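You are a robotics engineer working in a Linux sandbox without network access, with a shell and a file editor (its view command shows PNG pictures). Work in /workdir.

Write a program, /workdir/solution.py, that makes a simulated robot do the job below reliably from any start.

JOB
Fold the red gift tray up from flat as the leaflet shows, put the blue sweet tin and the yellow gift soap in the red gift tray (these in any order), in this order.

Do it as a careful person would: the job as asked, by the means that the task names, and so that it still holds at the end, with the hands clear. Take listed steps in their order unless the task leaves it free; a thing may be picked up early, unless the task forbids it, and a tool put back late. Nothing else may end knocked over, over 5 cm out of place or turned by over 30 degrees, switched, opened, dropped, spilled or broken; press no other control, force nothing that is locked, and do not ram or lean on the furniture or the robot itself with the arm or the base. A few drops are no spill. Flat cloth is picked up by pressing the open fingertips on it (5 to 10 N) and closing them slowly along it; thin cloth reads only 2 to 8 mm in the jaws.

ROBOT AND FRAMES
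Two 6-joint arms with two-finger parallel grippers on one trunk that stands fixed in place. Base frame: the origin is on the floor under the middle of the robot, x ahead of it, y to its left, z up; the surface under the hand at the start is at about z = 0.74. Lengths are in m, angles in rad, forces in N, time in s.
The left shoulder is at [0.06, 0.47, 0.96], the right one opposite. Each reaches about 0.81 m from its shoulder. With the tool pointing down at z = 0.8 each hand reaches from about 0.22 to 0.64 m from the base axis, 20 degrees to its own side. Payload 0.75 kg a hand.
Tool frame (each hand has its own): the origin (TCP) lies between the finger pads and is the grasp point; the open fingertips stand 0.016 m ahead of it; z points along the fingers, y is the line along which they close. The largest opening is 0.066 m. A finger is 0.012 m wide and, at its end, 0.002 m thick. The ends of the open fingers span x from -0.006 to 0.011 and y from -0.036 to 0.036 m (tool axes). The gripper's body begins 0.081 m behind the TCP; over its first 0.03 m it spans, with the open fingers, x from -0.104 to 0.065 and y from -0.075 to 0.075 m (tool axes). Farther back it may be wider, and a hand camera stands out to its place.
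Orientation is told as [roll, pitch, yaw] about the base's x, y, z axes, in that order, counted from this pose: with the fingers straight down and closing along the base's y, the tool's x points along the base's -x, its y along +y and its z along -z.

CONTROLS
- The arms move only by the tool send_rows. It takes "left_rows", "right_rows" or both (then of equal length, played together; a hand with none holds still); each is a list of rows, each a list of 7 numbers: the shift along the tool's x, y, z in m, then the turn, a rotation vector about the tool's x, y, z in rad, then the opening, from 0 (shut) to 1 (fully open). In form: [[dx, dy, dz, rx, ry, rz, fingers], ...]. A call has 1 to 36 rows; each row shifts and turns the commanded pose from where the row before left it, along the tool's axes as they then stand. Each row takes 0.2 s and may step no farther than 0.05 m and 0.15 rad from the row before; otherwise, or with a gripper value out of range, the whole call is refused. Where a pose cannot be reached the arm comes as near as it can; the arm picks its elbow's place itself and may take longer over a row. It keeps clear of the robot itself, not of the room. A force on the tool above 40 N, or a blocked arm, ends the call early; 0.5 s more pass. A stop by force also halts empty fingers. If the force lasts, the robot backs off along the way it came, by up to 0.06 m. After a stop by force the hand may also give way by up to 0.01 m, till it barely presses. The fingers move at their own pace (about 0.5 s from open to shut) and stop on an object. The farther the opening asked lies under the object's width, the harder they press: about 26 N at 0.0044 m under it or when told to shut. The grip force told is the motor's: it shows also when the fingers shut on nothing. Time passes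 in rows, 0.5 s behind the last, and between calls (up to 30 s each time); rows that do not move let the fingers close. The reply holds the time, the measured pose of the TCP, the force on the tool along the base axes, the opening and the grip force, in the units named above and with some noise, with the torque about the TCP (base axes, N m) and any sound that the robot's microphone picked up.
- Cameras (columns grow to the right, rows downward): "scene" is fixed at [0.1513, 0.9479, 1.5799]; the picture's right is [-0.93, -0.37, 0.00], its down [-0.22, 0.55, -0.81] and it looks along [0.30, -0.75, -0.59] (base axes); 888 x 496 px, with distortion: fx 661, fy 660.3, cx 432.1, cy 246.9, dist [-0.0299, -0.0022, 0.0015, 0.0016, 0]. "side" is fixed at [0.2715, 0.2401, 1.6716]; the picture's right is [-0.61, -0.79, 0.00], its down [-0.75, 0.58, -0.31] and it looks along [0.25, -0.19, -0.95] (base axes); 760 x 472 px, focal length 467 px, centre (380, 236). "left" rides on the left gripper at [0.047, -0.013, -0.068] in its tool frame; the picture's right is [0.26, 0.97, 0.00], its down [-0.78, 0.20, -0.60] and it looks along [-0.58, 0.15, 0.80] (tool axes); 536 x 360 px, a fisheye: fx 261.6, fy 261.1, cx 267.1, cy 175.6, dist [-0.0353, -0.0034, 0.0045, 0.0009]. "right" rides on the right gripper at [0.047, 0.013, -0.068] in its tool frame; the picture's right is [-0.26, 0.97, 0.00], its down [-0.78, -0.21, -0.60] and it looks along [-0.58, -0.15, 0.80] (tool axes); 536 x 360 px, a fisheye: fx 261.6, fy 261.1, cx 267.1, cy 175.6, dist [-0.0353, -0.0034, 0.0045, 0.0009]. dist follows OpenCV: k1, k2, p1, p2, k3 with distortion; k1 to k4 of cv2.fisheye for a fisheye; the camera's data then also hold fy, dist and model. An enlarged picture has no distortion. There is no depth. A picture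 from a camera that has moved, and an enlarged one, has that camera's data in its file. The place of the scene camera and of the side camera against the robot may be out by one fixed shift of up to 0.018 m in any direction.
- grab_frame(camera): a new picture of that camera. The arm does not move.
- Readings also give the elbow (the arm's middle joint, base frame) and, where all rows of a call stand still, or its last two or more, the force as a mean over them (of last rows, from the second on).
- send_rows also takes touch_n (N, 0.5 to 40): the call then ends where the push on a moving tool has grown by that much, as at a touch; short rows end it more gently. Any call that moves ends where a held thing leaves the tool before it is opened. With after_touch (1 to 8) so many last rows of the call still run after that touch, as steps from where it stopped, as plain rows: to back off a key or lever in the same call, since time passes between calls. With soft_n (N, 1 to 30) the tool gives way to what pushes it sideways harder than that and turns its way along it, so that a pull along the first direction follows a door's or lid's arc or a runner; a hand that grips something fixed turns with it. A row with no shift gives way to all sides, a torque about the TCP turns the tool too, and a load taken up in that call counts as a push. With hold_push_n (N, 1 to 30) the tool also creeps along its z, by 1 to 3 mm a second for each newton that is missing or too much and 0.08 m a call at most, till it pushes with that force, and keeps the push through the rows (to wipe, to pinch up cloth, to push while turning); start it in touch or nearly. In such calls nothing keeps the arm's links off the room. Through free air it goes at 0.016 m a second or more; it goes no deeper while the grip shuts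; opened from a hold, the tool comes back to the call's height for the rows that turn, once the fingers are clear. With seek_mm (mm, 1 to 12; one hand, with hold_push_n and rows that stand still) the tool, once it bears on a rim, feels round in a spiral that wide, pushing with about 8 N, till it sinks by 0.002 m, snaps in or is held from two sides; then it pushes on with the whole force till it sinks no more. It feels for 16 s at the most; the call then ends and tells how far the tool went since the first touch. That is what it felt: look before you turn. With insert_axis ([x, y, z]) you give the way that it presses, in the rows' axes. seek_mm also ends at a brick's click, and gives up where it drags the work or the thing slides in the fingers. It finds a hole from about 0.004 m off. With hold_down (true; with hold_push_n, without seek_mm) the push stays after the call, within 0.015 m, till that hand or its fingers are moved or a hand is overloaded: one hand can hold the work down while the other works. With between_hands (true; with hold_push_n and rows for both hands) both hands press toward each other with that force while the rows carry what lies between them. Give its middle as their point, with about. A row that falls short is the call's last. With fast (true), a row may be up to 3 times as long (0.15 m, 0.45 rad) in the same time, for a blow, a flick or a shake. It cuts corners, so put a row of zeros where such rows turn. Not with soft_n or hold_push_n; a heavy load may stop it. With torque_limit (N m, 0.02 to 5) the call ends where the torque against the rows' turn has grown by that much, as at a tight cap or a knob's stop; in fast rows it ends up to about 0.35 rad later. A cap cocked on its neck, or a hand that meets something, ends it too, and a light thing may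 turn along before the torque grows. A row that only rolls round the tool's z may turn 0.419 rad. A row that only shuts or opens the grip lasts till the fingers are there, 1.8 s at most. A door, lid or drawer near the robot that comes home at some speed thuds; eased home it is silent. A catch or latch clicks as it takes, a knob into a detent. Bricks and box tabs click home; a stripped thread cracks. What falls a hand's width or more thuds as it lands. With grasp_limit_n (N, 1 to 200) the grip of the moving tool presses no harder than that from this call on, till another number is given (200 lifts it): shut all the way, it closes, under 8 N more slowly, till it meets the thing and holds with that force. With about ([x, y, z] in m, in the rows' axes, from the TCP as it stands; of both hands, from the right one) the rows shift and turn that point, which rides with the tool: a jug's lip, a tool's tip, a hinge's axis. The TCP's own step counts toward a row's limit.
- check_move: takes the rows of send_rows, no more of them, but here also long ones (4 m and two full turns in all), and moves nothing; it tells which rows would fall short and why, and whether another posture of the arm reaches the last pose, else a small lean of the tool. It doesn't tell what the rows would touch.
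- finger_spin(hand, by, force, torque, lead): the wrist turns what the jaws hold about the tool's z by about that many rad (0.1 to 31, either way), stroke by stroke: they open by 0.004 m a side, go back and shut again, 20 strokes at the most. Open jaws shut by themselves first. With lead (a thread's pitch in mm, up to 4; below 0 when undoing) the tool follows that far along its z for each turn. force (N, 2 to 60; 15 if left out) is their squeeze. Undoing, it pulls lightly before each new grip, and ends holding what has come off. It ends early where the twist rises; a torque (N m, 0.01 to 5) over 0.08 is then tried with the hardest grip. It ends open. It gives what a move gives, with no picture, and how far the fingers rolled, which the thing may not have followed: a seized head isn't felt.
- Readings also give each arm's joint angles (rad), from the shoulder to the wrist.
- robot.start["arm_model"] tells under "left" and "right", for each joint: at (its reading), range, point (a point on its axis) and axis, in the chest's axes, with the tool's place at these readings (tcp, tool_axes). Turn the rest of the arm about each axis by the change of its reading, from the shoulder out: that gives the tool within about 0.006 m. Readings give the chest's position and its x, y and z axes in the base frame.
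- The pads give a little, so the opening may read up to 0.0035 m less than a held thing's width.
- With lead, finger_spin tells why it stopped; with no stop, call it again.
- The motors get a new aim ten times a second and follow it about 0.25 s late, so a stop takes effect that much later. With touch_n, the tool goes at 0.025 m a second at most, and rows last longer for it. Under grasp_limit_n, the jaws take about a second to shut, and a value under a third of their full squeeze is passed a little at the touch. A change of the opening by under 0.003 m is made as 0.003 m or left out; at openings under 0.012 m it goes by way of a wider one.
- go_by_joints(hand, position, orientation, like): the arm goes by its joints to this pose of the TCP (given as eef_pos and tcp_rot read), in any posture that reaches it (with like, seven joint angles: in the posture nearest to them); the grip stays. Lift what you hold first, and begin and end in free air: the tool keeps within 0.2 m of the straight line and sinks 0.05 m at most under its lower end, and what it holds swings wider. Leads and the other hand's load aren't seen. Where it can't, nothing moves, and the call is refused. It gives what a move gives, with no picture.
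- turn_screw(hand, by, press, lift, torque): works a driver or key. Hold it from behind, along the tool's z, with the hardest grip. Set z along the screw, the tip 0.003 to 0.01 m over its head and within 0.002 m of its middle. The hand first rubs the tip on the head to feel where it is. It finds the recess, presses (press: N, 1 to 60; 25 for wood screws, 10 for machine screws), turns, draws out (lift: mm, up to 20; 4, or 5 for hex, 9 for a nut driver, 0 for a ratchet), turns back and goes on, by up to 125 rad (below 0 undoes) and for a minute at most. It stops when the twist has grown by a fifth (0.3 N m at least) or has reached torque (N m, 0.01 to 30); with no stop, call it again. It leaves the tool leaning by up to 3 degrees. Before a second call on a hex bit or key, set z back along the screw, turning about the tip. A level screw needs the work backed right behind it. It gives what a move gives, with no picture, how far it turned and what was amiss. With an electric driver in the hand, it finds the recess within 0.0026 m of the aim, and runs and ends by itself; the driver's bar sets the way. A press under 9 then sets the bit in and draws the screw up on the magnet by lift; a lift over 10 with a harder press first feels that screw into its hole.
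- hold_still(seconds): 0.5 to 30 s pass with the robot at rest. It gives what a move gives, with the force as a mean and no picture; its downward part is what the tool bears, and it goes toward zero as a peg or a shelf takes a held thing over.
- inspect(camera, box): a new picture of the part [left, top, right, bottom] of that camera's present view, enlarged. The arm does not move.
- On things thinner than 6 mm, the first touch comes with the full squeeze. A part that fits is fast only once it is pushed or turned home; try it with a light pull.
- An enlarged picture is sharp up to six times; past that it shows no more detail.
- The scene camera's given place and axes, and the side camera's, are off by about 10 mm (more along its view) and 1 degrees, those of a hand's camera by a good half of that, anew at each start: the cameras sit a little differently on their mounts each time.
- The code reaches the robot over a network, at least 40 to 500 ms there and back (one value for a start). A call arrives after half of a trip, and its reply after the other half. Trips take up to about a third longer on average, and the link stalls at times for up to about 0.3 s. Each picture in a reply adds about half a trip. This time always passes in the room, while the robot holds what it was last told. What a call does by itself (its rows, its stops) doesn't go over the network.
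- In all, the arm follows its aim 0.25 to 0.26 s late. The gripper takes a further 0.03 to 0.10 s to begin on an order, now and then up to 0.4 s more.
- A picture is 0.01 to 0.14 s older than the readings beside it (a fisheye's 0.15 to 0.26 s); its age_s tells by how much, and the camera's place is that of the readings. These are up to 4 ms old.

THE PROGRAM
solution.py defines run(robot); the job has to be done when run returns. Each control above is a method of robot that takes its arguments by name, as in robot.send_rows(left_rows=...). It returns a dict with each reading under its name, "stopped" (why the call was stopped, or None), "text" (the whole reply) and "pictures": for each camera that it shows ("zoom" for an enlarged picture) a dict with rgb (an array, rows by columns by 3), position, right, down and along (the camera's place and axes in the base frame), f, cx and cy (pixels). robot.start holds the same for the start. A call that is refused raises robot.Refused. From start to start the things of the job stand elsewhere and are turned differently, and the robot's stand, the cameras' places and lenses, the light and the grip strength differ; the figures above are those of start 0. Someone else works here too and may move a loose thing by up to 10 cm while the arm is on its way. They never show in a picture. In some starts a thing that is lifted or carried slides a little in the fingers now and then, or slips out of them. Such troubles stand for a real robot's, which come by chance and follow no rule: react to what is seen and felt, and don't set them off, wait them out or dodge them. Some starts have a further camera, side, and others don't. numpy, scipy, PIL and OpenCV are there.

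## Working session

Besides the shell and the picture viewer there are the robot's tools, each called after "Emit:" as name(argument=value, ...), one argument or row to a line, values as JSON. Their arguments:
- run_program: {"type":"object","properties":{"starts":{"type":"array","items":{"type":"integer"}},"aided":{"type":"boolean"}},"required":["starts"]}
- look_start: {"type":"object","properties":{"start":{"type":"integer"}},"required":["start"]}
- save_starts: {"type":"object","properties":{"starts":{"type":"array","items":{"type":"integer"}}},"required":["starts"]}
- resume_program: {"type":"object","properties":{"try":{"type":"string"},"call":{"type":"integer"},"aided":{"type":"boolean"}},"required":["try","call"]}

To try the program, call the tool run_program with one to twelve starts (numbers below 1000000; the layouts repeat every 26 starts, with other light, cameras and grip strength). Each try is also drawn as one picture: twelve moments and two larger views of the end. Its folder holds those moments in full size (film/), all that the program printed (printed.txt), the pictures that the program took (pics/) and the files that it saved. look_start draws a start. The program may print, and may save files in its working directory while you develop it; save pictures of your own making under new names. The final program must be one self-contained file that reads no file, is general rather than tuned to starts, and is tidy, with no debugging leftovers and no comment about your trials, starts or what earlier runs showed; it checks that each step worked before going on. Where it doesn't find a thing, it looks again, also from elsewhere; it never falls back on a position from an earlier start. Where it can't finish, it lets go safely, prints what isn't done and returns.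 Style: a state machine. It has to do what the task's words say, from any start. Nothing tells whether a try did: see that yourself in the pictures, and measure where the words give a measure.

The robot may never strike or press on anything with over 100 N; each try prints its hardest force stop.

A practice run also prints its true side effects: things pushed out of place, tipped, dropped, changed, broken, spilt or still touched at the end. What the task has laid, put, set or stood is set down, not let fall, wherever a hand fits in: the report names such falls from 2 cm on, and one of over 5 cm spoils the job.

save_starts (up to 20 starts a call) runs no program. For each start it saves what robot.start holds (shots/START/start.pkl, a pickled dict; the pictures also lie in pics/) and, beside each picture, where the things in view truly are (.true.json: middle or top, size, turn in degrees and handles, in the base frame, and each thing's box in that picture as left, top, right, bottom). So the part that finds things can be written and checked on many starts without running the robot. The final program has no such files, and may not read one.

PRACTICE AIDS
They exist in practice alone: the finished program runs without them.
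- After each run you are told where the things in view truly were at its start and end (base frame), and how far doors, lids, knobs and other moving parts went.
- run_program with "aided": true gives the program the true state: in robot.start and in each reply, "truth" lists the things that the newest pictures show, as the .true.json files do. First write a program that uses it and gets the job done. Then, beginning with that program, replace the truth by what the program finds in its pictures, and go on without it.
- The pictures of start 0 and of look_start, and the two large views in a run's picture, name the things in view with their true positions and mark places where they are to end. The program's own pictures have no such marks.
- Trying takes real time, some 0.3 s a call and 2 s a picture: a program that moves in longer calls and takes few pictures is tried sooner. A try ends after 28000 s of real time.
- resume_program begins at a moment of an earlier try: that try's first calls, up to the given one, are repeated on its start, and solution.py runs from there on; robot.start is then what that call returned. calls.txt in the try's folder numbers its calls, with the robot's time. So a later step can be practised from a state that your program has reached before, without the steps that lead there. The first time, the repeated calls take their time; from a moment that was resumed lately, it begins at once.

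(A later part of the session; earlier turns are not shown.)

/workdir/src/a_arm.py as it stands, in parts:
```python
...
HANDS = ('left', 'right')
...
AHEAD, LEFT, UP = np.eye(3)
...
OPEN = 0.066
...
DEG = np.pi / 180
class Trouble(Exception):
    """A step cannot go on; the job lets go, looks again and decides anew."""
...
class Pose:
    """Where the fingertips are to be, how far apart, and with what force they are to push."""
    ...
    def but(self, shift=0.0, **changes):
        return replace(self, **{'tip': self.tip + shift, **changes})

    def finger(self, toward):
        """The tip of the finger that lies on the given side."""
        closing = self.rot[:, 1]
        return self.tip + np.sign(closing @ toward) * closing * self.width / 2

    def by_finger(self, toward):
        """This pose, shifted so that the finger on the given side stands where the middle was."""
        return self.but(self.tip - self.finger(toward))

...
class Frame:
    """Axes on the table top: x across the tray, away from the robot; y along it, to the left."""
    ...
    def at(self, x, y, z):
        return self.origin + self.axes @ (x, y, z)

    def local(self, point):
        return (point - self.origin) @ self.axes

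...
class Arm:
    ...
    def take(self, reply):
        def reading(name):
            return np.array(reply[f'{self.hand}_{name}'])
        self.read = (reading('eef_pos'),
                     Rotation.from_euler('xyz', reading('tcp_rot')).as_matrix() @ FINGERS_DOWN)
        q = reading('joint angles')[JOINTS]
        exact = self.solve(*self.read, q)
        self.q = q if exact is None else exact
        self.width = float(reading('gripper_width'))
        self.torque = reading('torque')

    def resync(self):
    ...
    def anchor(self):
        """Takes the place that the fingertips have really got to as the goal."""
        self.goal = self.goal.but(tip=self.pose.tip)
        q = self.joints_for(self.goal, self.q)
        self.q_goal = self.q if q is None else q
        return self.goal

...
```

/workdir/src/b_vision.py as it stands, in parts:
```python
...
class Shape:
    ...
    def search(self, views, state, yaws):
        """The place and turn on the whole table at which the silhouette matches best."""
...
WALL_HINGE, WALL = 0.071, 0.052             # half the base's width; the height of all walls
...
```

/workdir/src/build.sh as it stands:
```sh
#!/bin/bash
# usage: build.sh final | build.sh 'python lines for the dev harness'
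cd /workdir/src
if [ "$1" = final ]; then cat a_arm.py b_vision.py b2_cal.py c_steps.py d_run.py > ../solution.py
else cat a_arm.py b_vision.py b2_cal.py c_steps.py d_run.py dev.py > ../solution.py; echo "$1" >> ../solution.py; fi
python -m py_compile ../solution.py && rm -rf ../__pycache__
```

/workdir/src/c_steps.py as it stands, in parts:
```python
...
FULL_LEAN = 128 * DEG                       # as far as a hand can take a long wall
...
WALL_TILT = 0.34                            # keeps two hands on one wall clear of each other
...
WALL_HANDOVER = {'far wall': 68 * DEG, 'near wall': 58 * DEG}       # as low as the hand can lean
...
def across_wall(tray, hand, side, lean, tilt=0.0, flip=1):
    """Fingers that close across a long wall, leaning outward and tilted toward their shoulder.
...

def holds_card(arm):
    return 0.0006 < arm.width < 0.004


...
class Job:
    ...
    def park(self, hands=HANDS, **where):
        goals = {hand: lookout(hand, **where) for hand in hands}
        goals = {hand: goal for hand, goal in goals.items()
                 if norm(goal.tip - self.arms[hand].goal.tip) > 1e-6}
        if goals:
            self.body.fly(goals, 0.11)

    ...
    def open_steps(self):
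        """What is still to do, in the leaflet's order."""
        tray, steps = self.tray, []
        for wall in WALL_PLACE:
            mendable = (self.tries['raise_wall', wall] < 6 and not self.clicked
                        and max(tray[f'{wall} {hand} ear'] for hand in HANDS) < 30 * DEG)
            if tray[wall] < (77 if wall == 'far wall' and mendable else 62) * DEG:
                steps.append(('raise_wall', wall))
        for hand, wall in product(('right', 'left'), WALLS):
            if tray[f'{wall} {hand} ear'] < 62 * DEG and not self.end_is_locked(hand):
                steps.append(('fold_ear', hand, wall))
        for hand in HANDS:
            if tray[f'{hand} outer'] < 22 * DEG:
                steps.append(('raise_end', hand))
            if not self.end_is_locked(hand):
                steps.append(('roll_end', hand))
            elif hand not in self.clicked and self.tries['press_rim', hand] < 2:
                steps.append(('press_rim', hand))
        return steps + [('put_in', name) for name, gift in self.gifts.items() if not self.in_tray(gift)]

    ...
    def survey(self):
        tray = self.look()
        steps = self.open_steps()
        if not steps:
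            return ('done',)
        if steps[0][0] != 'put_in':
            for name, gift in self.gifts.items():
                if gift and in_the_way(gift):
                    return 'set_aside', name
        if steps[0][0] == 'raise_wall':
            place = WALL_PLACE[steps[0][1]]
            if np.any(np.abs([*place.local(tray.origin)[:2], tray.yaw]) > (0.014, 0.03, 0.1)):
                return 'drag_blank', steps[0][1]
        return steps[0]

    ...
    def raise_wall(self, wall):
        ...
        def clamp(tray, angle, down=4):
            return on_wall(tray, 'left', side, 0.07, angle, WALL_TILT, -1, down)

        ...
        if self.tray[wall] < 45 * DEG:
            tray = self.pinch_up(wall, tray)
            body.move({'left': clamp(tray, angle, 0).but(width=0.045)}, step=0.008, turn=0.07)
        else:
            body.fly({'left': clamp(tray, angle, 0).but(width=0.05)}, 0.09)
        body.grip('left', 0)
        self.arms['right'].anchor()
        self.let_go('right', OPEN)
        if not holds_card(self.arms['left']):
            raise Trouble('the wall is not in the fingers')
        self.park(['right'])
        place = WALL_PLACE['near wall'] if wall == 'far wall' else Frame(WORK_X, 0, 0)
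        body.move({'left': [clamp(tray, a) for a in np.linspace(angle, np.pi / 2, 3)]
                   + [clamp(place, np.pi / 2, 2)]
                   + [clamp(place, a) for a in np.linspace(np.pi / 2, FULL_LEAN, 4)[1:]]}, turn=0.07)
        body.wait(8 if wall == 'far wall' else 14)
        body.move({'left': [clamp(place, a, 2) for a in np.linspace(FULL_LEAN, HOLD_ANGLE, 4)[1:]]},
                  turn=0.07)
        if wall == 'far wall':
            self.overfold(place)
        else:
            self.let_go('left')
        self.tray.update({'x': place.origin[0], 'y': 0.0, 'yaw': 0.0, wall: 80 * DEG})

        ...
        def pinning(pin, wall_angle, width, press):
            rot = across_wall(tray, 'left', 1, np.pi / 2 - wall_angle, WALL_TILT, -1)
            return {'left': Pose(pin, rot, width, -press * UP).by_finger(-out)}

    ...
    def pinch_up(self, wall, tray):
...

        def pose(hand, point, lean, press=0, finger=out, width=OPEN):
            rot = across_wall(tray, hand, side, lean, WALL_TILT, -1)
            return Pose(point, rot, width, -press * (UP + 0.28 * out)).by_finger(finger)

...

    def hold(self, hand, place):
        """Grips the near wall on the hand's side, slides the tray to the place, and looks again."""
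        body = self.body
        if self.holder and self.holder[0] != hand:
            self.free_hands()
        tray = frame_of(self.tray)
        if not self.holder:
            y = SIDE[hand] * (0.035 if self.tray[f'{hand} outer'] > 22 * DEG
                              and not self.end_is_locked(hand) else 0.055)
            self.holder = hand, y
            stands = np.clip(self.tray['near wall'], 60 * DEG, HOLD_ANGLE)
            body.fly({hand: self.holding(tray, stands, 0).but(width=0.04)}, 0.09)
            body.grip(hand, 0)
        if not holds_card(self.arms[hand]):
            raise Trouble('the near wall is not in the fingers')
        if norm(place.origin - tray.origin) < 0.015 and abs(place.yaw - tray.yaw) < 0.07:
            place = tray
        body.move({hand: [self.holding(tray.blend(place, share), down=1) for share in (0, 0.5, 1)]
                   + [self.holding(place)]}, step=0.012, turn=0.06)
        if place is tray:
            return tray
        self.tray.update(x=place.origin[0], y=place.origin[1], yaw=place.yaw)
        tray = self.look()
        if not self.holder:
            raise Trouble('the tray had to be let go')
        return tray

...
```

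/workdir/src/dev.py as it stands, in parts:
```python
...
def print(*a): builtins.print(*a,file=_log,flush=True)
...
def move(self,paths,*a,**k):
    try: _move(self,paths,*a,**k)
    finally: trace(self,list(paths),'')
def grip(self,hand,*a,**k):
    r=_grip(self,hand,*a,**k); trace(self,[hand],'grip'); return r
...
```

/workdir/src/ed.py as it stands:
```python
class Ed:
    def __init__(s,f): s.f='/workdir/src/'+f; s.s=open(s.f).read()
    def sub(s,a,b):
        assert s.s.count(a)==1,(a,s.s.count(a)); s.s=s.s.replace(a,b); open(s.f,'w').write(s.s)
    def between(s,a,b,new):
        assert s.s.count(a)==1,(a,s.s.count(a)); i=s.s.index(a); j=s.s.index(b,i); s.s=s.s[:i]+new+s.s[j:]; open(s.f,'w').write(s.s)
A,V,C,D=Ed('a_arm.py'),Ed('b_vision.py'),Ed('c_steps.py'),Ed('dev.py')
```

```bash
cd /workdir; ls runs/068_start16 | head -20; ls runs/069_start17 | head -30; cat src/e.py | head -120
```

```text
calls.txt
film
film.png
gift0048.pkl
gift0050.pkl
gift0361.pkl
gift0363.pkl
gift0384.pkl
gift0386.pkl
log.txt
look0046.pkl
look0063.pkl
look0071.pkl
look0101.pkl
look0109.pkl
look0141.pkl
look0146.pkl
look0157.pkl
look0175.pkl
look0185.pkl
calls.txt
film
film.png
log.txt
look0048.pkl
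look0058.pkl
look0068.pkl
look0104.pkl
look0141.pkl
look0150.pkl
look0182.pkl
pics
printed.txt
solution.py
start.pkl
states.pkl
from ed import *
V.between("        print('ring'","        return {**near","")
V.sub("scores.max() > 0.03","scores.max() > 0.02")
C.sub("HOLD_ANGLE = 86 * DEG","HOLD_ANGLE = 88 * DEG")
C.sub("OVERFOLD = 145 * DEG                        # from here a long wall springs back to upright","OVERFOLD = 147 * DEG                        # from here a long wall springs back to upright")
C.sub("""        out = side * place.across
""","")
C.between("        held = self.arms['left'].pose.tip\n","    def pinch_up",'''        body.wait(8 if wall == 'far wall' else 14)
        body.move({'left': [clamp(place, a, 2) for a in np.linspace(FULL_LEAN, HOLD_ANGLE, 4)[1:]]},
                  turn=0.07)
        if wall == 'far wall':
            self.overfold(place)
        else:
            self.let_go('left')
        self.tray.update({'x': place.origin[0], 'y': 0.0, 'yaw': 0.0, wall: 80 * DEG})

    def overfold(self, tray):
        """One finger pins the base while the other pushes the far wall further than a grip can.

        No hand is free for this wall later on, and its ears fit under the ends only if it is upright.
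        """
        body, arm, out = self.body, self.arms['left'], tray.across

        def pinning(pin, wall_angle, width, press):
            rot = across_wall(tray, 'left', 1, np.pi / 2 - wall_angle, WALL_TILT, -1)
            return {'left': Pose(pin, rot, width, -press * UP).by_finger(-out)}

        foot = arm.pose.tip - (arm.pose.tip[2] - TABLE - 0.003) * UP - 0.001 * out
        body.grip('left', OPEN)
        body.move(pinning(foot - 0.044 * out + 0.015 * UP, np.pi / 2, OPEN, 0), step=0.006, dwell=0)
        body.move(pinning(foot - 0.044 * out, np.pi / 2, OPEN, 7), step=0.004)
        pin = arm.anchor().finger(-out)
        width = ((foot - pin) @ out - 0.003) * np.sin(OVERFOLD) / np.cos(OVERFOLD - FULL_LEAN)
        body.move(pinning(pin, FULL_LEAN, OPEN, 12), turn=0.05, dwell=0, rest=False)
        body.move(pinning(pin, FULL_LEAN, width, 12), step=0.002)
        body.wait(14)
        body.move(pinning(pin, FULL_LEAN, OPEN, 8), step=0.004)
        body.rise(['left'])

''')
C.sub("""            return Pose(point, rot, width, -press * UP).by_finger(finger)

        def sweep(hand, leans, press, turn):
            body.move({hand: [pose(hand, pins[hand], lean, press, -out, 0.061).but(width=0.04)
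                              for lean in leans]}, turn=turn, dwell=0, rest=False)
""","""            return Pose(point, rot, width, -press * (UP + 0.28 * out)).by_finger(finger)

        def sweep(hand, leans, press, turn):
            body.move({hand: [pose(hand, pins[hand], lean, press, -out, 0.061).but(width=0.044)
                              for lean in leans]}, turn=turn, dwell=0, rest=False)
""")
C.sub("""        body.move({hand: pose(hand, feet[hand], level, 14) for hand in HANDS}, turn=0.015)
""","""        body.move({hand: pose(hand, feet[hand], level).but(force=-15 * UP) for hand in HANDS},
                  turn=0.015)
""")
C.sub("""            body.grip('left', 0.04, 10)
            sweep('left', [level - 0.02], 15, 0.004)
            sweep('left', [-0.085], 15, 0.012)
        body.move({'right': pose('right', pins['right'], 0, 15, -out)}, turn=0.01, rest=False)
        body.grip('right', 0.04, 10)
""","""            body.grip('left', 0.044, 10)
            sweep('left', [level - 0.02], press, 0.004)
            sweep('left', [-0.085], press, 0.012)
        body.move({'right': pose('right', pins['right'], 0, press, -out)}, turn=0.01, rest=False)
        body.grip('right', 0.044, 9)
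""")
C.sub("""        sweep('right', np.linspace(0, -turn / 2, 5), 15, 0.022)
""","""        sweep('right', np.linspace(0, -turn / 2, 5), press, 0.022)
""")
C.sub("""        reach = WALL_HINGE + WALL * np.cos(angle) + 0.004
""","""        press = 19 if wall == 'far wall' else 14
        reach = WALL_HINGE + WALL * np.cos(angle) + 0.004
""")
C.sub("self.holding(tray, 83 * DEG, 0)","self.holding(tray, 76 * DEG, 0)")
C.sub("body.move({holder: self.holding(tray, 89 * DEG, 12)}, step=0.01)","body.move({holder: self.holding(tray, down=12)}, step=0.01)")
C.sub("body.move({holder: self.holding(tray, 89 * DEG, 12)})","body.move({holder: self.holding(tray, down=12)})")
C.sub("""            body.fly({hand: self.holding(tray, down=0).but(width=0.04)}, 0.09)
""","""            stands = np.clip(self.tray['near wall'], 60 * DEG, HOLD_ANGLE)
            body.fly({hand: self.holding(tray, stands, 0).but(width=0.04)}, 0.09)
""")
C.sub("""            if tray[wall] < 62 * DEG:
""","""            mendable = (self.tries['raise_wall', wall] < 6 and not self.clicked
                        and max(tray[f'{wall} {hand} ear'] for hand in HANDS) < 30 * DEG)
            if tray[wall] < (77 if wall == 'far wall' and mendable else 62) * DEG:
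""")
C.sub("""            self.gifts[name] = self.eyes.find_gift(name, [self.eyes.view(hand)], self.gifts[name])
""","""            view, last = self.eyes.view(hand), self.gifts[name]
            self.gifts[name] = (name == TIN and self.eyes.find_lid(view, last)
                                or self.eyes.find_gift(name, [view], last))
""")
D.sub("_fa=fit_arms","""_fl=Eyes.find_lid
def find_lid(view,last):
    s=_fl(view,last); t=[x for x in DEV['truth'] if x['name']==TIN]
    print('   gift lid',s and f"{s['x']:.3f} {s['y']:.3f}",'err',s and t and ((np.array([s['x'],s['y']])-t[0]['centre'][:2])*1000).round()); return s
Eyes.find_lid=staticmethod(find_lid)
_fa=fit_arms""")
```

```bash
cd /workdir; for r in 069_start2 069_start16 069_start8; do echo == $r; grep "STATE\|pinch_up:128[2-9]\|pinch_up:129\|raise_wall.*grip" runs/$r/log.txt | grep -v "1285\|1287" | sed 's/^  \.//; s/pinch_up://; s/  */ /g' | cut -c1-130 | head -42; done
```

```text
== 069_start2
[0 0s] STATE calibrate
[47 107s] STATE set_aside yellow gift soap
[66 143s] STATE drag_blank far wall
[75 170s] STATE raise_wall far wall
82 1282 grip (381,-6,2) |l 91,83,2 e-2,2,-0 F3,-2,12 w60.8
83 1283 sweep (376,-9,5) |l 93,82,2 e-6,4,-1 F14,-5,15 w56.6
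84 1284 sweep (375,-10,6) |l 88,82,4 e-13,4,-2 F7,-2,19 w45.2
86 1286 grip (373,-10,5) |r 92,-85,3 e-5,-2,-1 F8,1,17 w60.8
88 1288 (373,-10,5) |l 89,84,13 e1,2,1 F6,-4,-2 w65.9
89 1290 sweep (371,-11,5) |r 81,-84,12 e-12,-1,-4 F5,1,23 w45.2
90 1291 sweep (378,-6,5) |r 73,-84,20 e-6,3,-7 F3,-1,18 w43.3
92 raise_wall:1212 grip (378,-6,5) |l 85,65,27 e1,2,2 F-11,8,0 w0.0
[110 250s] STATE raise_wall far wall
117 1282 grip (376,-27,5) |l 91,79,2 e-2,1,-0 F-1,-2,13 w61.6
118 1283 sweep (371,-29,7) |l 92,79,2 e-6,3,-1 F10,-5,14 w57.7
119 1284 sweep (371,-29,7) F5 |l 92,80,5 e-6,3,-1 F14,-8,14 w57.7
121 1286 grip (369,-29,7) F6 |r 88,-88,3 e-6,-2,-1 F8,1,17 w61.6
123 1288 (368,-30,7) F5 |l 93,80,12 e-0,1,-1 F6,-7,-2 w65.9
124 1290 sweep (366,-30,7) F34 |r 85,-87,15 e-8,-2,-1 F12,2,22 w59.7
125 1291 sweep (363,-29,6) F17 |r 82,-84,20 e-8,0,-6 F1,-3,21 w43.7
127 raise_wall:1212 grip (356,-34,10) F34 |l 107,70,25 e6,6,-0 F0,5,3 w6.2
[145 331s] STATE drag_blank far wall
[155 358s] STATE raise_wall far wall
161 1286 grip (372,0,0) F17 |r 87,-83,3 e-7,-2,-1 F12,5,18 w60.8
163 1288 (371,0,0) F17 |l 90,82,9 e-1,1,-1 F-6,5,-2 w65.9
164 1290 sweep (370,0,0) F40 |r 85,-83,12 e-8,-1,-1 F12,6,18 w58.5
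165 1291 sweep (367,0,0) F53 |r 87,-81,19 e-3,0,-3 F2,-3,13 w46.8
168 raise_wall:1212 grip (369,-1,-1) F66 |l 81,74,25 e-1,2,0 F-17,10,-0 w1.2
[187 461s] STATE raise_wall near wall
196 1282 grip (412,-2,4) F76 |l -95,81,2 e-3,-0,-0 F-5,2,18 w56.6
197 1283 sweep (414,-4,2) F76 |l -96,81,2 e-2,1,-1 F-14,6,20 w55.4
198 1284 sweep (415,-4,2) N5 F76 |l -96,81,5 e-1,1,-1 F-16,7,22 w55.4
200 1286 grip (416,-4,2) N5 F76 |r -94,-84,4 e4,-3,-1 F-4,-0,18 w60.5
202 1288 (417,-4,1) N5 F76 |l -95,79,12 e3,0,-1 F-1,0,-1 w65.9
203 1290 sweep (418,-4,2) N29 F76 |r -92,-84,14 e3,-3,-2 F-14,-7,21 w59.3
204 1291 sweep (419,-5,1) N52 F76 |r -84,-85,22 e5,-3,-3 F-15,-8,23 w56.2
206 raise_wall:1212 grip (421,-6,0 z1/1) N53 F76 |l -89,66,24 e5,-2,1 F4,-4,-0 w1.6
[221 559s] STATE raise_wall far wall
== 069_start16
[0 0s] STATE calibrate
[46 110s] STATE set_aside blue sweet tin
[63 142s] STATE drag_blank far wall
[71 165s] STATE raise_wall far wall
76 1282 grip (365,0,2) |l 95,81,2 e0,1,-0 F2,-2,17 w59.7
77 1283 sweep (362,-2,4) |l 97,81,2 e-2,2,-1 F17,-6,18 w56.7
78 1284 sweep (362,-3,4) F5 |l 96,82,4 e-3,2,-1 F16,-6,18 w56.4
80 1286 grip (360,-3,4) F5 |r 95,-80,2 e-3,-1,-0 F11,2,21 w61.6
82 1288 (360,-3,5) F5 |l 97,82,7 e-1,2,-6 F5,-4,-3 w65.6
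83 1290 sweep (357,-3,4) F33 |r 91,-81,15 e-6,-1,-0 F10,4,23 w59.1
84 1291 sweep (353,-4,5) F49 |r 90,-80,22 e-2,0,-3 F8,0,20 w48.6
86 raise_wall:1212 grip (353,-4,5) F49 |l 99,70,26 e1,-1,1 F2,-1,2 w5.9
[104 246s] STATE drag_blank far wall
[112 269s] STATE raise_wall far wall
118 1286 grip (366,-2,0) F32 |r 87,-79,2 e-7,-1,-1 F6,0,20 w57.0
120 1288 (366,-2,1) F32 |l 89,82,3 e-1,1,-6 F3,-3,-2 w65.9
121 1290 sweep (365,-2,1) F62 |r 79,-80,8 e-12,-1,-2 F9,2,23 w45.4
122 1291 sweep (365,-2,1) F77 |r 76,-80,12 e-12,-0,-4 F2,3,16 w44.0
124 raise_wall:1212 grip (364,-3,1) F75 |l 79,73,26 e4,-0,2 F3,-2,0 w2.2
[143 368s] STATE raise_wall near wall
152 1282 grip (421,0,1) F86 LF-4 RF-4 |l -89,85,2 e0,1,0 F2,-4,15 w61.8
153 1283 sweep (422,0,0) F86 LF-4 RF-4 |l -90,83,3 e-1,1,-0 F-17,10,22 w61.6
154 1284 sweep (423,-1,0) N7 F86 LF-4 RF-4 |l -89,84,5 e1,1,-0 F-15,7,20 w61.3
156 1286 grip (424,-1,0) N7 F86 LF-4 RF-4 |r -88,-78,3 e3,-2,-1 F-8,-4,17 w62.6
158 1288 (425,-1,0) N7 F86 LF-4 RF-4 |l -91,86,9 e-1,2,-4 F-0,-1,-1 w65.9
159 1290 sweep (428,0,0) N31 F86 LF-4 RF-4 |r -85,-78,13 e5,-1,-1 F-11,-4,19 w60.8
160 1291 sweep (428,0,0) N55 F86 LF-4 RF-4 |r -78,-78,21 e7,-2,-2 F-13,-7,22 w56.4
162 raise_wall:1212 grip (431,-1,-1) N55 F86 LF-4 RF-4 |l -84,73,21 e1,1,-2 F1,2,0 w1.4
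[177 468s] STATE fold_ear right near wall
== 069_start8
[0 0s] STATE calibrate
[48 117s] STATE set_aside yellow gift soap
[67 155s] STATE drag_blank far wall
[79 184s] STATE drag_blank far wall
[90 211s] STATE raise_wall far wall
97 1282 grip (369,-1,1) |l 102,86,3 e-1,2,1 F-5,2,22 w62.4
98 1283 sweep (369,-1,1) |l 102,86,3 e1,2,1 F19,-10,24 w62.4
99 1284 sweep (369,-1,2) F7 |l 103,84,6 e0,2,1 F20,-11,23 w62.0
101 1286 grip (368,-1,2) F7 |r 104,-84,3 e-3,-2,0 F7,2,22 w59.7
103 1288 (367,-2,3) F7 |l 107,90,6 e2,6,-8 F8,-6,-1 w65.7
104 1290 sweep (367,-2,3) F36 |r 98,-85,16 e-3,-2,-0 F11,6,24 w57.8
105 1291 sweep (364,-1,2) F54 |r 98,-85,23 e-0,-3,-3 F8,1,18 w48.5
107 raise_wall:1212 grip (364,-1,1) F54 |l 101,76,24 e1,3,-1 F-6,5,4 w4.3
[127 331s] STATE raise_wall near wall
132 1282 grip (413,-3,1) F84 |l -85,83,3 e-4,3,-3 F-3,0,12 w50.2
133 1283 sweep (415,-4,0) F84 |l -82,83,4 e-1,2,-2 F-9,4,8 w43.6
134 1284 sweep (415,-4,0) F84 |l -79,84,5 e3,4,-4 F-7,4,7 w43.6
[150 378s] STATE raise_wall near wall
155 1282 grip (417,-3,0) F84 |l -82,81,3 e-1,1,-0 F0,-1,13 w58.1
156 1283 sweep (418,-3,0) F84 |l -82,81,3 e-3,1,-0 F-14,8,19 w58.1
157 1284 sweep (419,-4,-1) N7 F84 |l -83,81,6 e-1,1,-0 F-15,8,18 w57.8
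159 1286 grip (420,-4,-1) N7 F84 |r -80,-78,3 e4,-1,0 F-7,-5,19 w61.1
161 1288 (422,-4,-1) N7 F84 |l -85,82,12 e-1,1,-1 F3,-2,-2 w65.7
162 1290 sweep (423,-4,-1) N30 F84 |r -77,-77,14 e5,-1,-0 F-13,-8,20 w59.1
163 1291 sweep (427,-4,-2) N48 F83 |r -77,-78,20 e3,-0,-3 F-13,-7,20 w50.2
165 raise_wall:1212 grip (428,-4,-2) N47 F83 |l -86,70,27 e0,-1,4 F-2,4,-0 w3.0
[180 469s] STATE fold_ear right near wall
```

```bash
cd /workdir; cat > pu <<'E'
#!/usr/bin/env python
# pu RUNPREFIX...: one line per pinch_up
import sys,re,glob
for p in sys.argv[1:]:
  for d in sorted(glob.glob('/workdir/runs/'+p+'*')):
    cur=None;out=[]
    for l in open(d+'/log.txt'):
        if 'STATE' in l:
            m=re.search(r'\[(\d+).*STATE raise_wall (\w)',l)
            cur=m and [d.split('/')[-1].replace('_start','s'),m[1],m[2].upper()]
            if cur: out.append(cur)
        elif cur and re.search(r'pinch_up:\d+ (sweep|grip)|raise_wall:\d+ grip',l):
            a=re.search(r' '+cur[2]+r'(-?\d+) ',l.split('|')[0]); w=re.findall(r'w([\d.]+)',l)[-1]; xy=re.search(r'\((-?\d+),(-?\d+),(-?\d+)',l)
            h=re.search(r'\|(\w) (-?\d+)',l)
            cur.append(f"{h[1]}{'g' if 'grip' in l else ''}:{a[1] if a else 0}/w{float(w):.0f}/x{xy[1][1:]}")
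        elif cur and l.startswith('raise_wall'): cur.append('FAIL')
    for o in out: print(*o)
E
chmod +x pu; ./pu 065 068 069
```

```text
065s10 87 F lg:0/w57/x75 l:0/w57/x75 l:7/w57/x75 rg:7/w61/x74 r:35/w59/x74 r:52/w48/x73 lg:53/w4/x72
065s10 120 N lg:0/w60/x24 l:0/w60/x24 l:7/w60/x25 rg:8/w61/x25 r:32/w59/x25 r:50/w49/x28 lg:50/w2/x29
065s16 125 F lg:0/w56/x61 l:0/w56/x61 l:6/w55/x61 rg:7/w60/x60 r:26/w48/x56 r:10/w44/x57 lg:10/w0/x57 FAIL
065s16 168 F rg:10/w61/x70 r:31/w49/x67 r:50/w48/x66 lg:53/w5/x65
065s16 196 N lg:0/w63/x29 l:0/w63/x29 l:8/w63/x29 rg:8/w63/x29 r:33/w61/x30 r:49/w49/x33 lg:49/w2/x34
065s2 103 F lg:0/w60/x81 l:0/w60/x81 l:7/w60/x81 rg:7/w60/x81 r:31/w53/x78 r:11/w45/x74 lg:11/w0/x74 FAIL
065s2 138 F rg:11/w62/x71 r:36/w57/x71 r:50/w48/x68 lg:60/w2/x67
065s2 165 N lg:0/w54/x30 l:0/w54/x30 l:6/w54/x30 rg:6/w60/x30 r:30/w59/x30 r:48/w49/x34 lg:48/w2/x35
065s8 89 F lg:0/w59/x70 l:0/w59/x70 l:7/w59/x70 rg:7/w59/x70 r:30/w48/x70 r:53/w48/x70 lg:56/w4/x69
065s8 122 N lg:0/w57/x19 l:0/w57/x19 l:7/w57/x19 rg:7/w61/x20 r:31/w59/x20 r:46/w48/x27 lg:47/w3/x27
068s10 87 F lg:0/w59/x75 l:0/w58/x75 l:7/w58/x75 rg:7/w59/x74 r:30/w50/x72 r:52/w48/x73 lg:53/w5/x72
068s10 127 N lg:0/w61/x14 l:0/w61/x14 l:8/w61/x14 rg:8/w62/x15 r:33/w60/x17 r:54/w53/x17 lg:54/w1/x19
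068s16 71 F lg:0/w61/x66 l:0/w61/x66 l:8/w60/x66 rg:8/w59/x65 r:29/w48/x62 r:52/w48/x63 lg:52/w5/x60
068s16 109 N lg:0/w60/x18 l:3/w60/x18 l:8/w60/x18 rg:8/w63/x18 r:33/w61/x19 r:52/w51/x19 lg:53/w2/x20
068s16 185 F lg:67/w1/x76
068s17 69 F lg:0/w60/x70 l:0/w60/x70 l:7/w60/x70 rg:8/w61/x70 r:5/w41/x67 r:5/w40/x67 lg:5/w0/x67 FAIL
068s17 104 F lg:5/w60/x65 l:7/w60/x65 l:13/w60/x65 rg:14/w59/x65 r:35/w48/x61 r:59/w48/x61 lg:60/w2/x62
068s17 134 N lg:0/w60/x13 l:0/w60/x13 l:7/w60/x13 rg:7/w62/x13 r:31/w58/x14 r:48/w49/x17 lg:49/w2/x18
068s17 205 N lg:55/w1/x32
068s2 76 F lg:0/w62/x80 l:0/w61/x80 l:0/w42/x80 rg:0/w60/x80 r:0/w41/x81 r:0/w39/x84 lg:0/w0/x84 FAIL
068s2 109 F lg:0/w60/x75 l:0/w60/x75 l:8/w60/x75 rg:8/w60/x74 r:34/w54/x74 r:53/w48/x71 lg:60/w2/x71
068s2 148 N lg:0/w58/x23 l:0/w57/x23 l:7/w57/x23 rg:7/w63/x24 r:32/w61/x24 r:54/w54/x24 lg:54/w1/x27
068s5 73 F lg:0/w60/x74 l:0/w60/x74 l:7/w60/x74 rg:8/w61/x73 r:28/w48/x68 r:51/w48/x69 lg:54/w4/x68
068s5 103 N lg:0/w60/x13 l:0/w60/x13 l:7/w60/x13 rg:7/w59/x13 r:30/w58/x13 r:48/w49/x14 lg:48/w2/x15
068s8 113 F lg:0/w61/x69 l:0/w60/x69 l:7/w60/x69 rg:7/w60/x69 r:30/w49/x67 r:53/w48/x67 lg:55/w4/x67
068s8 153 N lg:0/w62/x10 l:0/w62/x10 l:7/w61/x10 rg:8/w63/x11 r:33/w61/x12 r:48/w48/x19 lg:48/w3/x20
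068s8 223 N lg:52/w2/x22
069s16 71 F lg:0/w60/x65 l:0/w57/x62 l:5/w56/x62 rg:5/w62/x60 r:33/w59/x57 r:49/w49/x53 lg:49/w6/x53 FAIL
069s16 112 F rg:32/w57/x66 r:62/w45/x65 r:77/w44/x65 lg:75/w2/x64
069s16 143 N lg:0/w62/x21 l:0/w62/x22 l:7/w61/x23 rg:7/w63/x24 r:31/w61/x28 r:55/w56/x28 lg:55/w1/x31
069s17 68 F lg:0/w59/x71 l:0/w59/x70 l:7/w58/x69 rg:7/w61/x67 r:35/w59/x65 r:51/w48/x64 lg:54/w4/x62
069s17 104 N lg:0/w61/x30 l:0/w59/x32 l:5/w59/x33 rg:0/w63/x34 r:0/w45/x35 r:0/w44/x35 lg:0/w0/x35 FAIL
069s17 150 N lg:0/w59/x29 l:0/w58/x30 l:6/w58/x30 rg:6/w62/x32 r:29/w60/x36 r:51/w54/x38 lg:53/w1/x39
069s2 75 F lg:0/w61/x81 l:0/w57/x76 l:0/w45/x75 rg:0/w61/x73 r:0/w45/x71 r:0/w43/x78 lg:0/w0/x78 FAIL
069s2 110 F lg:0/w62/x76 l:0/w58/x71 l:5/w58/x71 rg:6/w62/x69 r:34/w60/x66 r:17/w44/x63 lg:34/w6/x56 FAIL
069s2 155 F rg:17/w61/x72 r:40/w58/x70 r:53/w47/x67 lg:66/w1/x69
069s2 187 N lg:0/w57/x12 l:0/w55/x14 l:5/w55/x15 rg:5/w60/x16 r:29/w59/x18 r:52/w56/x19 lg:53/w2/x21
069s2 221 F
069s8 90 F lg:0/w62/x69 l:0/w62/x69 l:7/w62/x69 rg:7/w60/x68 r:36/w58/x67 r:54/w48/x64 lg:54/w4/x64
069s8 127 N lg:0/w50/x13 l:0/w44/x15 l:0/w44/x15 FAIL
069s8 150 N lg:0/w58/x17 l:0/w58/x18 l:7/w58/x19 rg:7/w61/x20 r:30/w59/x23 r:48/w50/x27 lg:47/w3/x28
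```

```bash
cd /workdir; ./lg 069_start16 84 96; ./lg 069_start2 168 186; ./lg 069_start17 85 103
```

```text
84 pinch_up:1291 sweep (353,-4,5) F49 |r 90,-80,22 e-2,0,-3 F8,0,20 w48.6
85 raise_wall:1209 (352,-4,5) F50 |l 100,69,27 e2,-2,3 F5,-5,0 w44.6
86 raise_wall:1212 grip (353,-4,5) F49 |l 99,70,26 e1,-1,1 F2,-1,2 w5.9
87 raise_wall:1214 let_go (353,-4,5) F50 |r 90,-79,23 e1,0,1 F-5,-5,7 w46.7
88 raise_wall:1214 let_go (353,-4,5) F50 |r 94,-80,28 e4,0,6 F-1,-2,4 w64.8
89 raise_wall:1214 let_go (353,-3,4) F50 |r 90,-79,94 e-1,0,-6 F0,1,-5 w65.9
raise_wall far wall: the wall is not in the fingers
90 let_go_safely:1024 <lambda> (353,-3,4) F51 |r 92,-77,98 e2,3,4 F2,1,2 w65.9
91 let_go_safely:1024 <lambda> (355,-2,2) F58 |l 93,71,30 e1,-2,3 F-9,6,3 w2.7
92 draw_back:1013 grip (355,-1,2) F60 |r 92,-76,98 e2,3,4 F2,0,3 w65.9
93 draw_back:1014 (356,-1,2) F60 |r 91,-76,97 e1,2,3 F1,0,2 w65.9
94 draw_back:1013 grip (346,-3,3) F32 |l 105,69,32 e2,-2,5 F-11,8,1 w30.0
95 draw_back:1014 (346,-3,3) F32 |l 112,80,64 e0,1,-7 F-5,4,-3 w30.0
96 let_go_safely:1024 <lambda> (346,-3,3) F32 |r 99,-77,96 e1,2,3 F1,0,1 w65.9
168 raise_wall:1212 grip (369,-1,-1) F66 |l 81,74,25 e-1,2,0 F-17,10,0 w1.2
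169 raise_wall:1214 let_go (370,-1,-1) F67 |r 84,-80,19 e1,-1,1 F2,3,-2 w44.5
170 raise_wall:1214 let_go (369,-1,-2) F67 |r 91,-77,25 e6,0,7 F1,0,3 w65.5
171 raise_wall:1214 let_go (369,-2,-1 z1/1) F67 |r 84,-80,95 e0,-2,-5 F0,0,-5 w65.9
172 raise_wall:1217 park (371,-2,-1 z1/1) F67 |r -66,-249,189 e0,0,-1 F4,3,-2 w65.9
173 raise_wall:1219 (430,-3,-1) F128 |l 53,73,21 e4,-1,0 F4,-2,0 w0.8
175 raise_wall:1223 (427,1,0) F88 |l 72,72,27 e2,3,0 F-13,9,1 w0.8
176 overfold:1243 grip (427,1,0) F76 |l 72,71,27 e2,2,0 F-9,6,1 w65.9
177 overfold:1244 (427,1,0) F76 |l 60,75,11 e0,3,-7 F11,-8,-4 w65.9
178 overfold:1245 (428,0,0) F76 |l 58,77,3 e-1,4,0 F-6,5,10 w65.9
179 overfold:1248 (430,-1,0) F92 |l 50,78,24 e1,0,1 F3,-2,5 w65.1
180 overfold:1249 (419,-3,3) F121 |l 54,78,11 e6,1,1 F7,-3,8 w22.6
182 overfold:1251 (413,-3,3) F76 |l 72,79,24 e2,3,1 F-4,4,9 w64.7
183 overfold:1252 rise (413,-3,3) F76 |l 71,77,104 e1,1,4 F1,-2,-6 w65.5
184 look:1042 park (413,-3,3) F76 |l -94,258,194 e5,-1,4 F2,-3,0 w65.5
[187 461s] SEEN (412,-4,3) F77 g534 1.00 TRUE (413,-3,3) F76
[187 461s] STATE raise_wall near wall
85 raise_wall:1212 grip (362,4,-4) F54 |l 89,76,25 e1,5,0 F-10,8,6 w4.1
86 raise_wall:1214 let_go (363,3,-4) F59 |r 86,-77,25 e1,1,3 F-1,-2,2 w44.0
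87 raise_wall:1214 let_go (364,3,-4) F60 |r 88,-77,29 e4,1,6 F-2,-4,5 w65.5
88 raise_wall:1214 let_go (364,3,-4) F61 |r 86,-77,101 e3,1,1 F1,4,-6 w66.0
89 raise_wall:1217 park (365,3,-5) F61 |r -40,-256,190 e2,1,0 F4,4,-1 w66.0
90 raise_wall:1219 (430,-6,-1) F129 |l 50,76,25 e1,-1,3 F-4,2,9 w0.9
92 raise_wall:1223 (431,-4,-1) F89 |l 70,77,32 e5,1,5 F5,-4,8 w0.9
93 overfold:1243 grip (431,-4,-1) F76 |l 65,79,24 e1,4,-3 F-11,7,2 w66.0
94 overfold:1244 (431,-4,-1) F76 |l 58,84,4 e1,8,-14 F10,-7,-1 w66.0
95 overfold:1245 (433,-5,-1) F76 |l 58,83,4 e3,6,1 F4,-1,16 w66.0
96 overfold:1248 (433,-5,-1) F91 |l 50,84,24 e-2,1,0 F-2,-2,14 w64.9
97 overfold:1249 (432,-4,-1) F144 LF-13 RF-13 |l 40,85,11 e4,4,0 F3,-2,12 w20.7
99 overfold:1251 (431,-4,-1) F86 |l 56,85,25 e3,3,0 F-3,3,12 w64.8
100 overfold:1252 rise (430,-3,0) F86 |l 56,87,85 e0,7,-15 F0,1,-6 w66.0
101 look:1042 park (430,-3,0) F86 |l -128,253,184 e2,0,-6 F6,-5,-1 w66.0
[104 293s] SEEN (429,-2,-0) F88 g523 1.00 TRUE (430,-3,0) F86
[104 293s] STATE raise_wall near wall
```

```bash
cd /workdir/src; cat > e.py <<'E'
from ed import *
A.sub("        self.torque = reading('torque')\n","        self.force = reading('contact_force')\n")
C.between("        def pose(hand, point, lean, press=0","        reach = WALL_HINGE",'''        def pose(hand, point, lean, force=0.0, finger=out, width=OPEN):
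            rot = across_wall(tray, hand, side, lean, WALL_TILT, -1)
            return Pose(point, rot, width, force).by_finger(finger)

        def sweep(hand, leans, force, turn):
            body.move({hand: [pose(hand, pins[hand], lean, force, -out, 0.061).but(width=0.04)
                              for lean in leans]}, turn=turn, dwell=0, rest=False)

        press = -15 * UP
''')
C.between("        body.move({hand: pose(hand, feet[hand], level)","    def hold(",'''        body.move({hand: pose(hand, feet[hand], level, -14 * UP) for hand in HANDS}, turn=0.015)
        pins = {hand: arms[hand].goal.finger(-out) for hand in HANDS}
        if angle < 9 * DEG:
            body.grip('left', 0.04, 10)
            sweep('left', [level - 0.02], press, 0.004)
            sweep('left', [-0.085], press, 0.012)
        body.move({'right': pose('right', pins['right'], 0, press, -out)}, turn=0.01, rest=False)
        body.grip('right', 0.04, 10)
        body.move({'left': arms['left'].anchor().but(force=-3 * UP)}, dwell=0)
        body.move({'left': arms['left'].goal.but(UP * 0.008, force=0.0, width=OPEN)}, step=0.002)
        turn = 0.74 * max(0, WALL_HANDOVER[wall] - 0.05 - angle)
        if wall == 'far wall':      # leaning away from the robot, the pin slips sooner
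            press = -19 * UP - 5 * out
        sweep('right', np.linspace(0, -turn / 2, 5), press, 0.022)
        sweep('right', np.linspace(-turn / 2, -turn, 5)[1:], press * 0.9, 0.022)
        pin = tray.local(arms['right'].pose.finger(-out))[0]
        hinge = pin + side * np.clip(arms['right'].width - 0.047, 0.002, 0.009)
        return Frame(*tray.at(hinge - side * WALL_HINGE, 0, 0)[:2], tray.yaw)

''')
C.sub("""        if not holds_card(self.arms['left']):
            raise Trouble('the wall is not in the fingers')
        self.park(['right'])
""","""        if not holds_card(self.arms['left'], askew=True):
            raise Trouble('the wall is not in the fingers')
        self.park(['right'])
""")
C.sub("""        body.move({'left': [clamp(tray, a) for a in np.linspace(angle, np.pi / 2, 3)]
                   + [clamp(place, np.pi / 2, 2)]
                   + [clamp(place, a) for a in np.linspace(np.pi / 2, FULL_LEAN, 4)[1:]]}, turn=0.07)
""","""        body.move({'left': [clamp(tray, a) for a in np.linspace(angle, np.pi / 2, 3)]
                   + [clamp(place, np.pi / 2, 2)]
                   + [clamp(place, a) for a in np.linspace(np.pi / 2, FULL_LEAN, 4)[1:]]}, turn=0.07)
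        if not holds_card(self.arms['left']):
            raise Trouble('the wall slipped out')
""")
C.sub("""def holds_card(arm):
    return 0.0006 < arm.width < 0.004
""","""def holds_card(arm, askew=False):
    return 0.0005 < arm.width < (0.008 if askew else 0.004)
""")
C.sub("""        body.move(pinning(pin, FULL_LEAN, width, 12), step=0.002)
""","""        press = 13 + np.clip(13 - arm.force[2], 0, 7)
        body.move(pinning(pin, FULL_LEAN, OPEN, press), dwell=1, rest=False)
        body.move(pinning(pin, FULL_LEAN, width, press), step=0.002)
""")
C.between("            mendable = (self.tries","                steps.append(('raise_wall', wall))",'''            mendable = tray['near wall'] < 45 * DEG and self.tries['raise_wall', wall] < 7
            if tray[wall] < (80 if wall == 'far wall' and mendable else 62) * DEG:
''')
C.sub("""            if np.any(np.abs([*place.local(tray.origin)[:2], tray.yaw]) > (0.014, 0.03, 0.1)):
""","""            slack = (0.014, 0.03, 0.1) if self.tray[steps[0][1]] < 45 * DEG else (0.07, 0.05, 0.3)
            if np.any(np.abs([*place.local(tray.origin)[:2], tray.yaw]) > slack):
""")
E
python e.py && grep -n "\.torque" *.py; ./build.sh "STOP=lambda j:DEV['t']>1600 or j.tries[j.state]>4 and j.state[0] not in('survey','drag_blank')"; sed -n '/def open_steps/,/def end_is/p' c_steps.py | head -14
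```

```text
e.py:2:A.sub("        self.torque = reading('torque')\n","        self.force = reading('contact_force')\n")
    def open_steps(self):
        """What is still to do, in the leaflet's order."""
        tray, steps = self.tray, []
        for wall in WALL_PLACE:
            mendable = tray['near wall'] < 45 * DEG and self.tries['raise_wall', wall] < 7
            if tray[wall] < (80 if wall == 'far wall' and mendable else 62) * DEG:
                steps.append(('raise_wall', wall))
        for hand, wall in product(('right', 'left'), WALLS):
            if tray[f'{wall} {hand} ear'] < 62 * DEG and not self.end_is_locked(hand):
                steps.append(('fold_ear', hand, wall))
        for hand in HANDS:
            if tray[f'{hand} outer'] < 22 * DEG:
                steps.append(('raise_end', hand))
            if not self.end_is_locked(hand):
```

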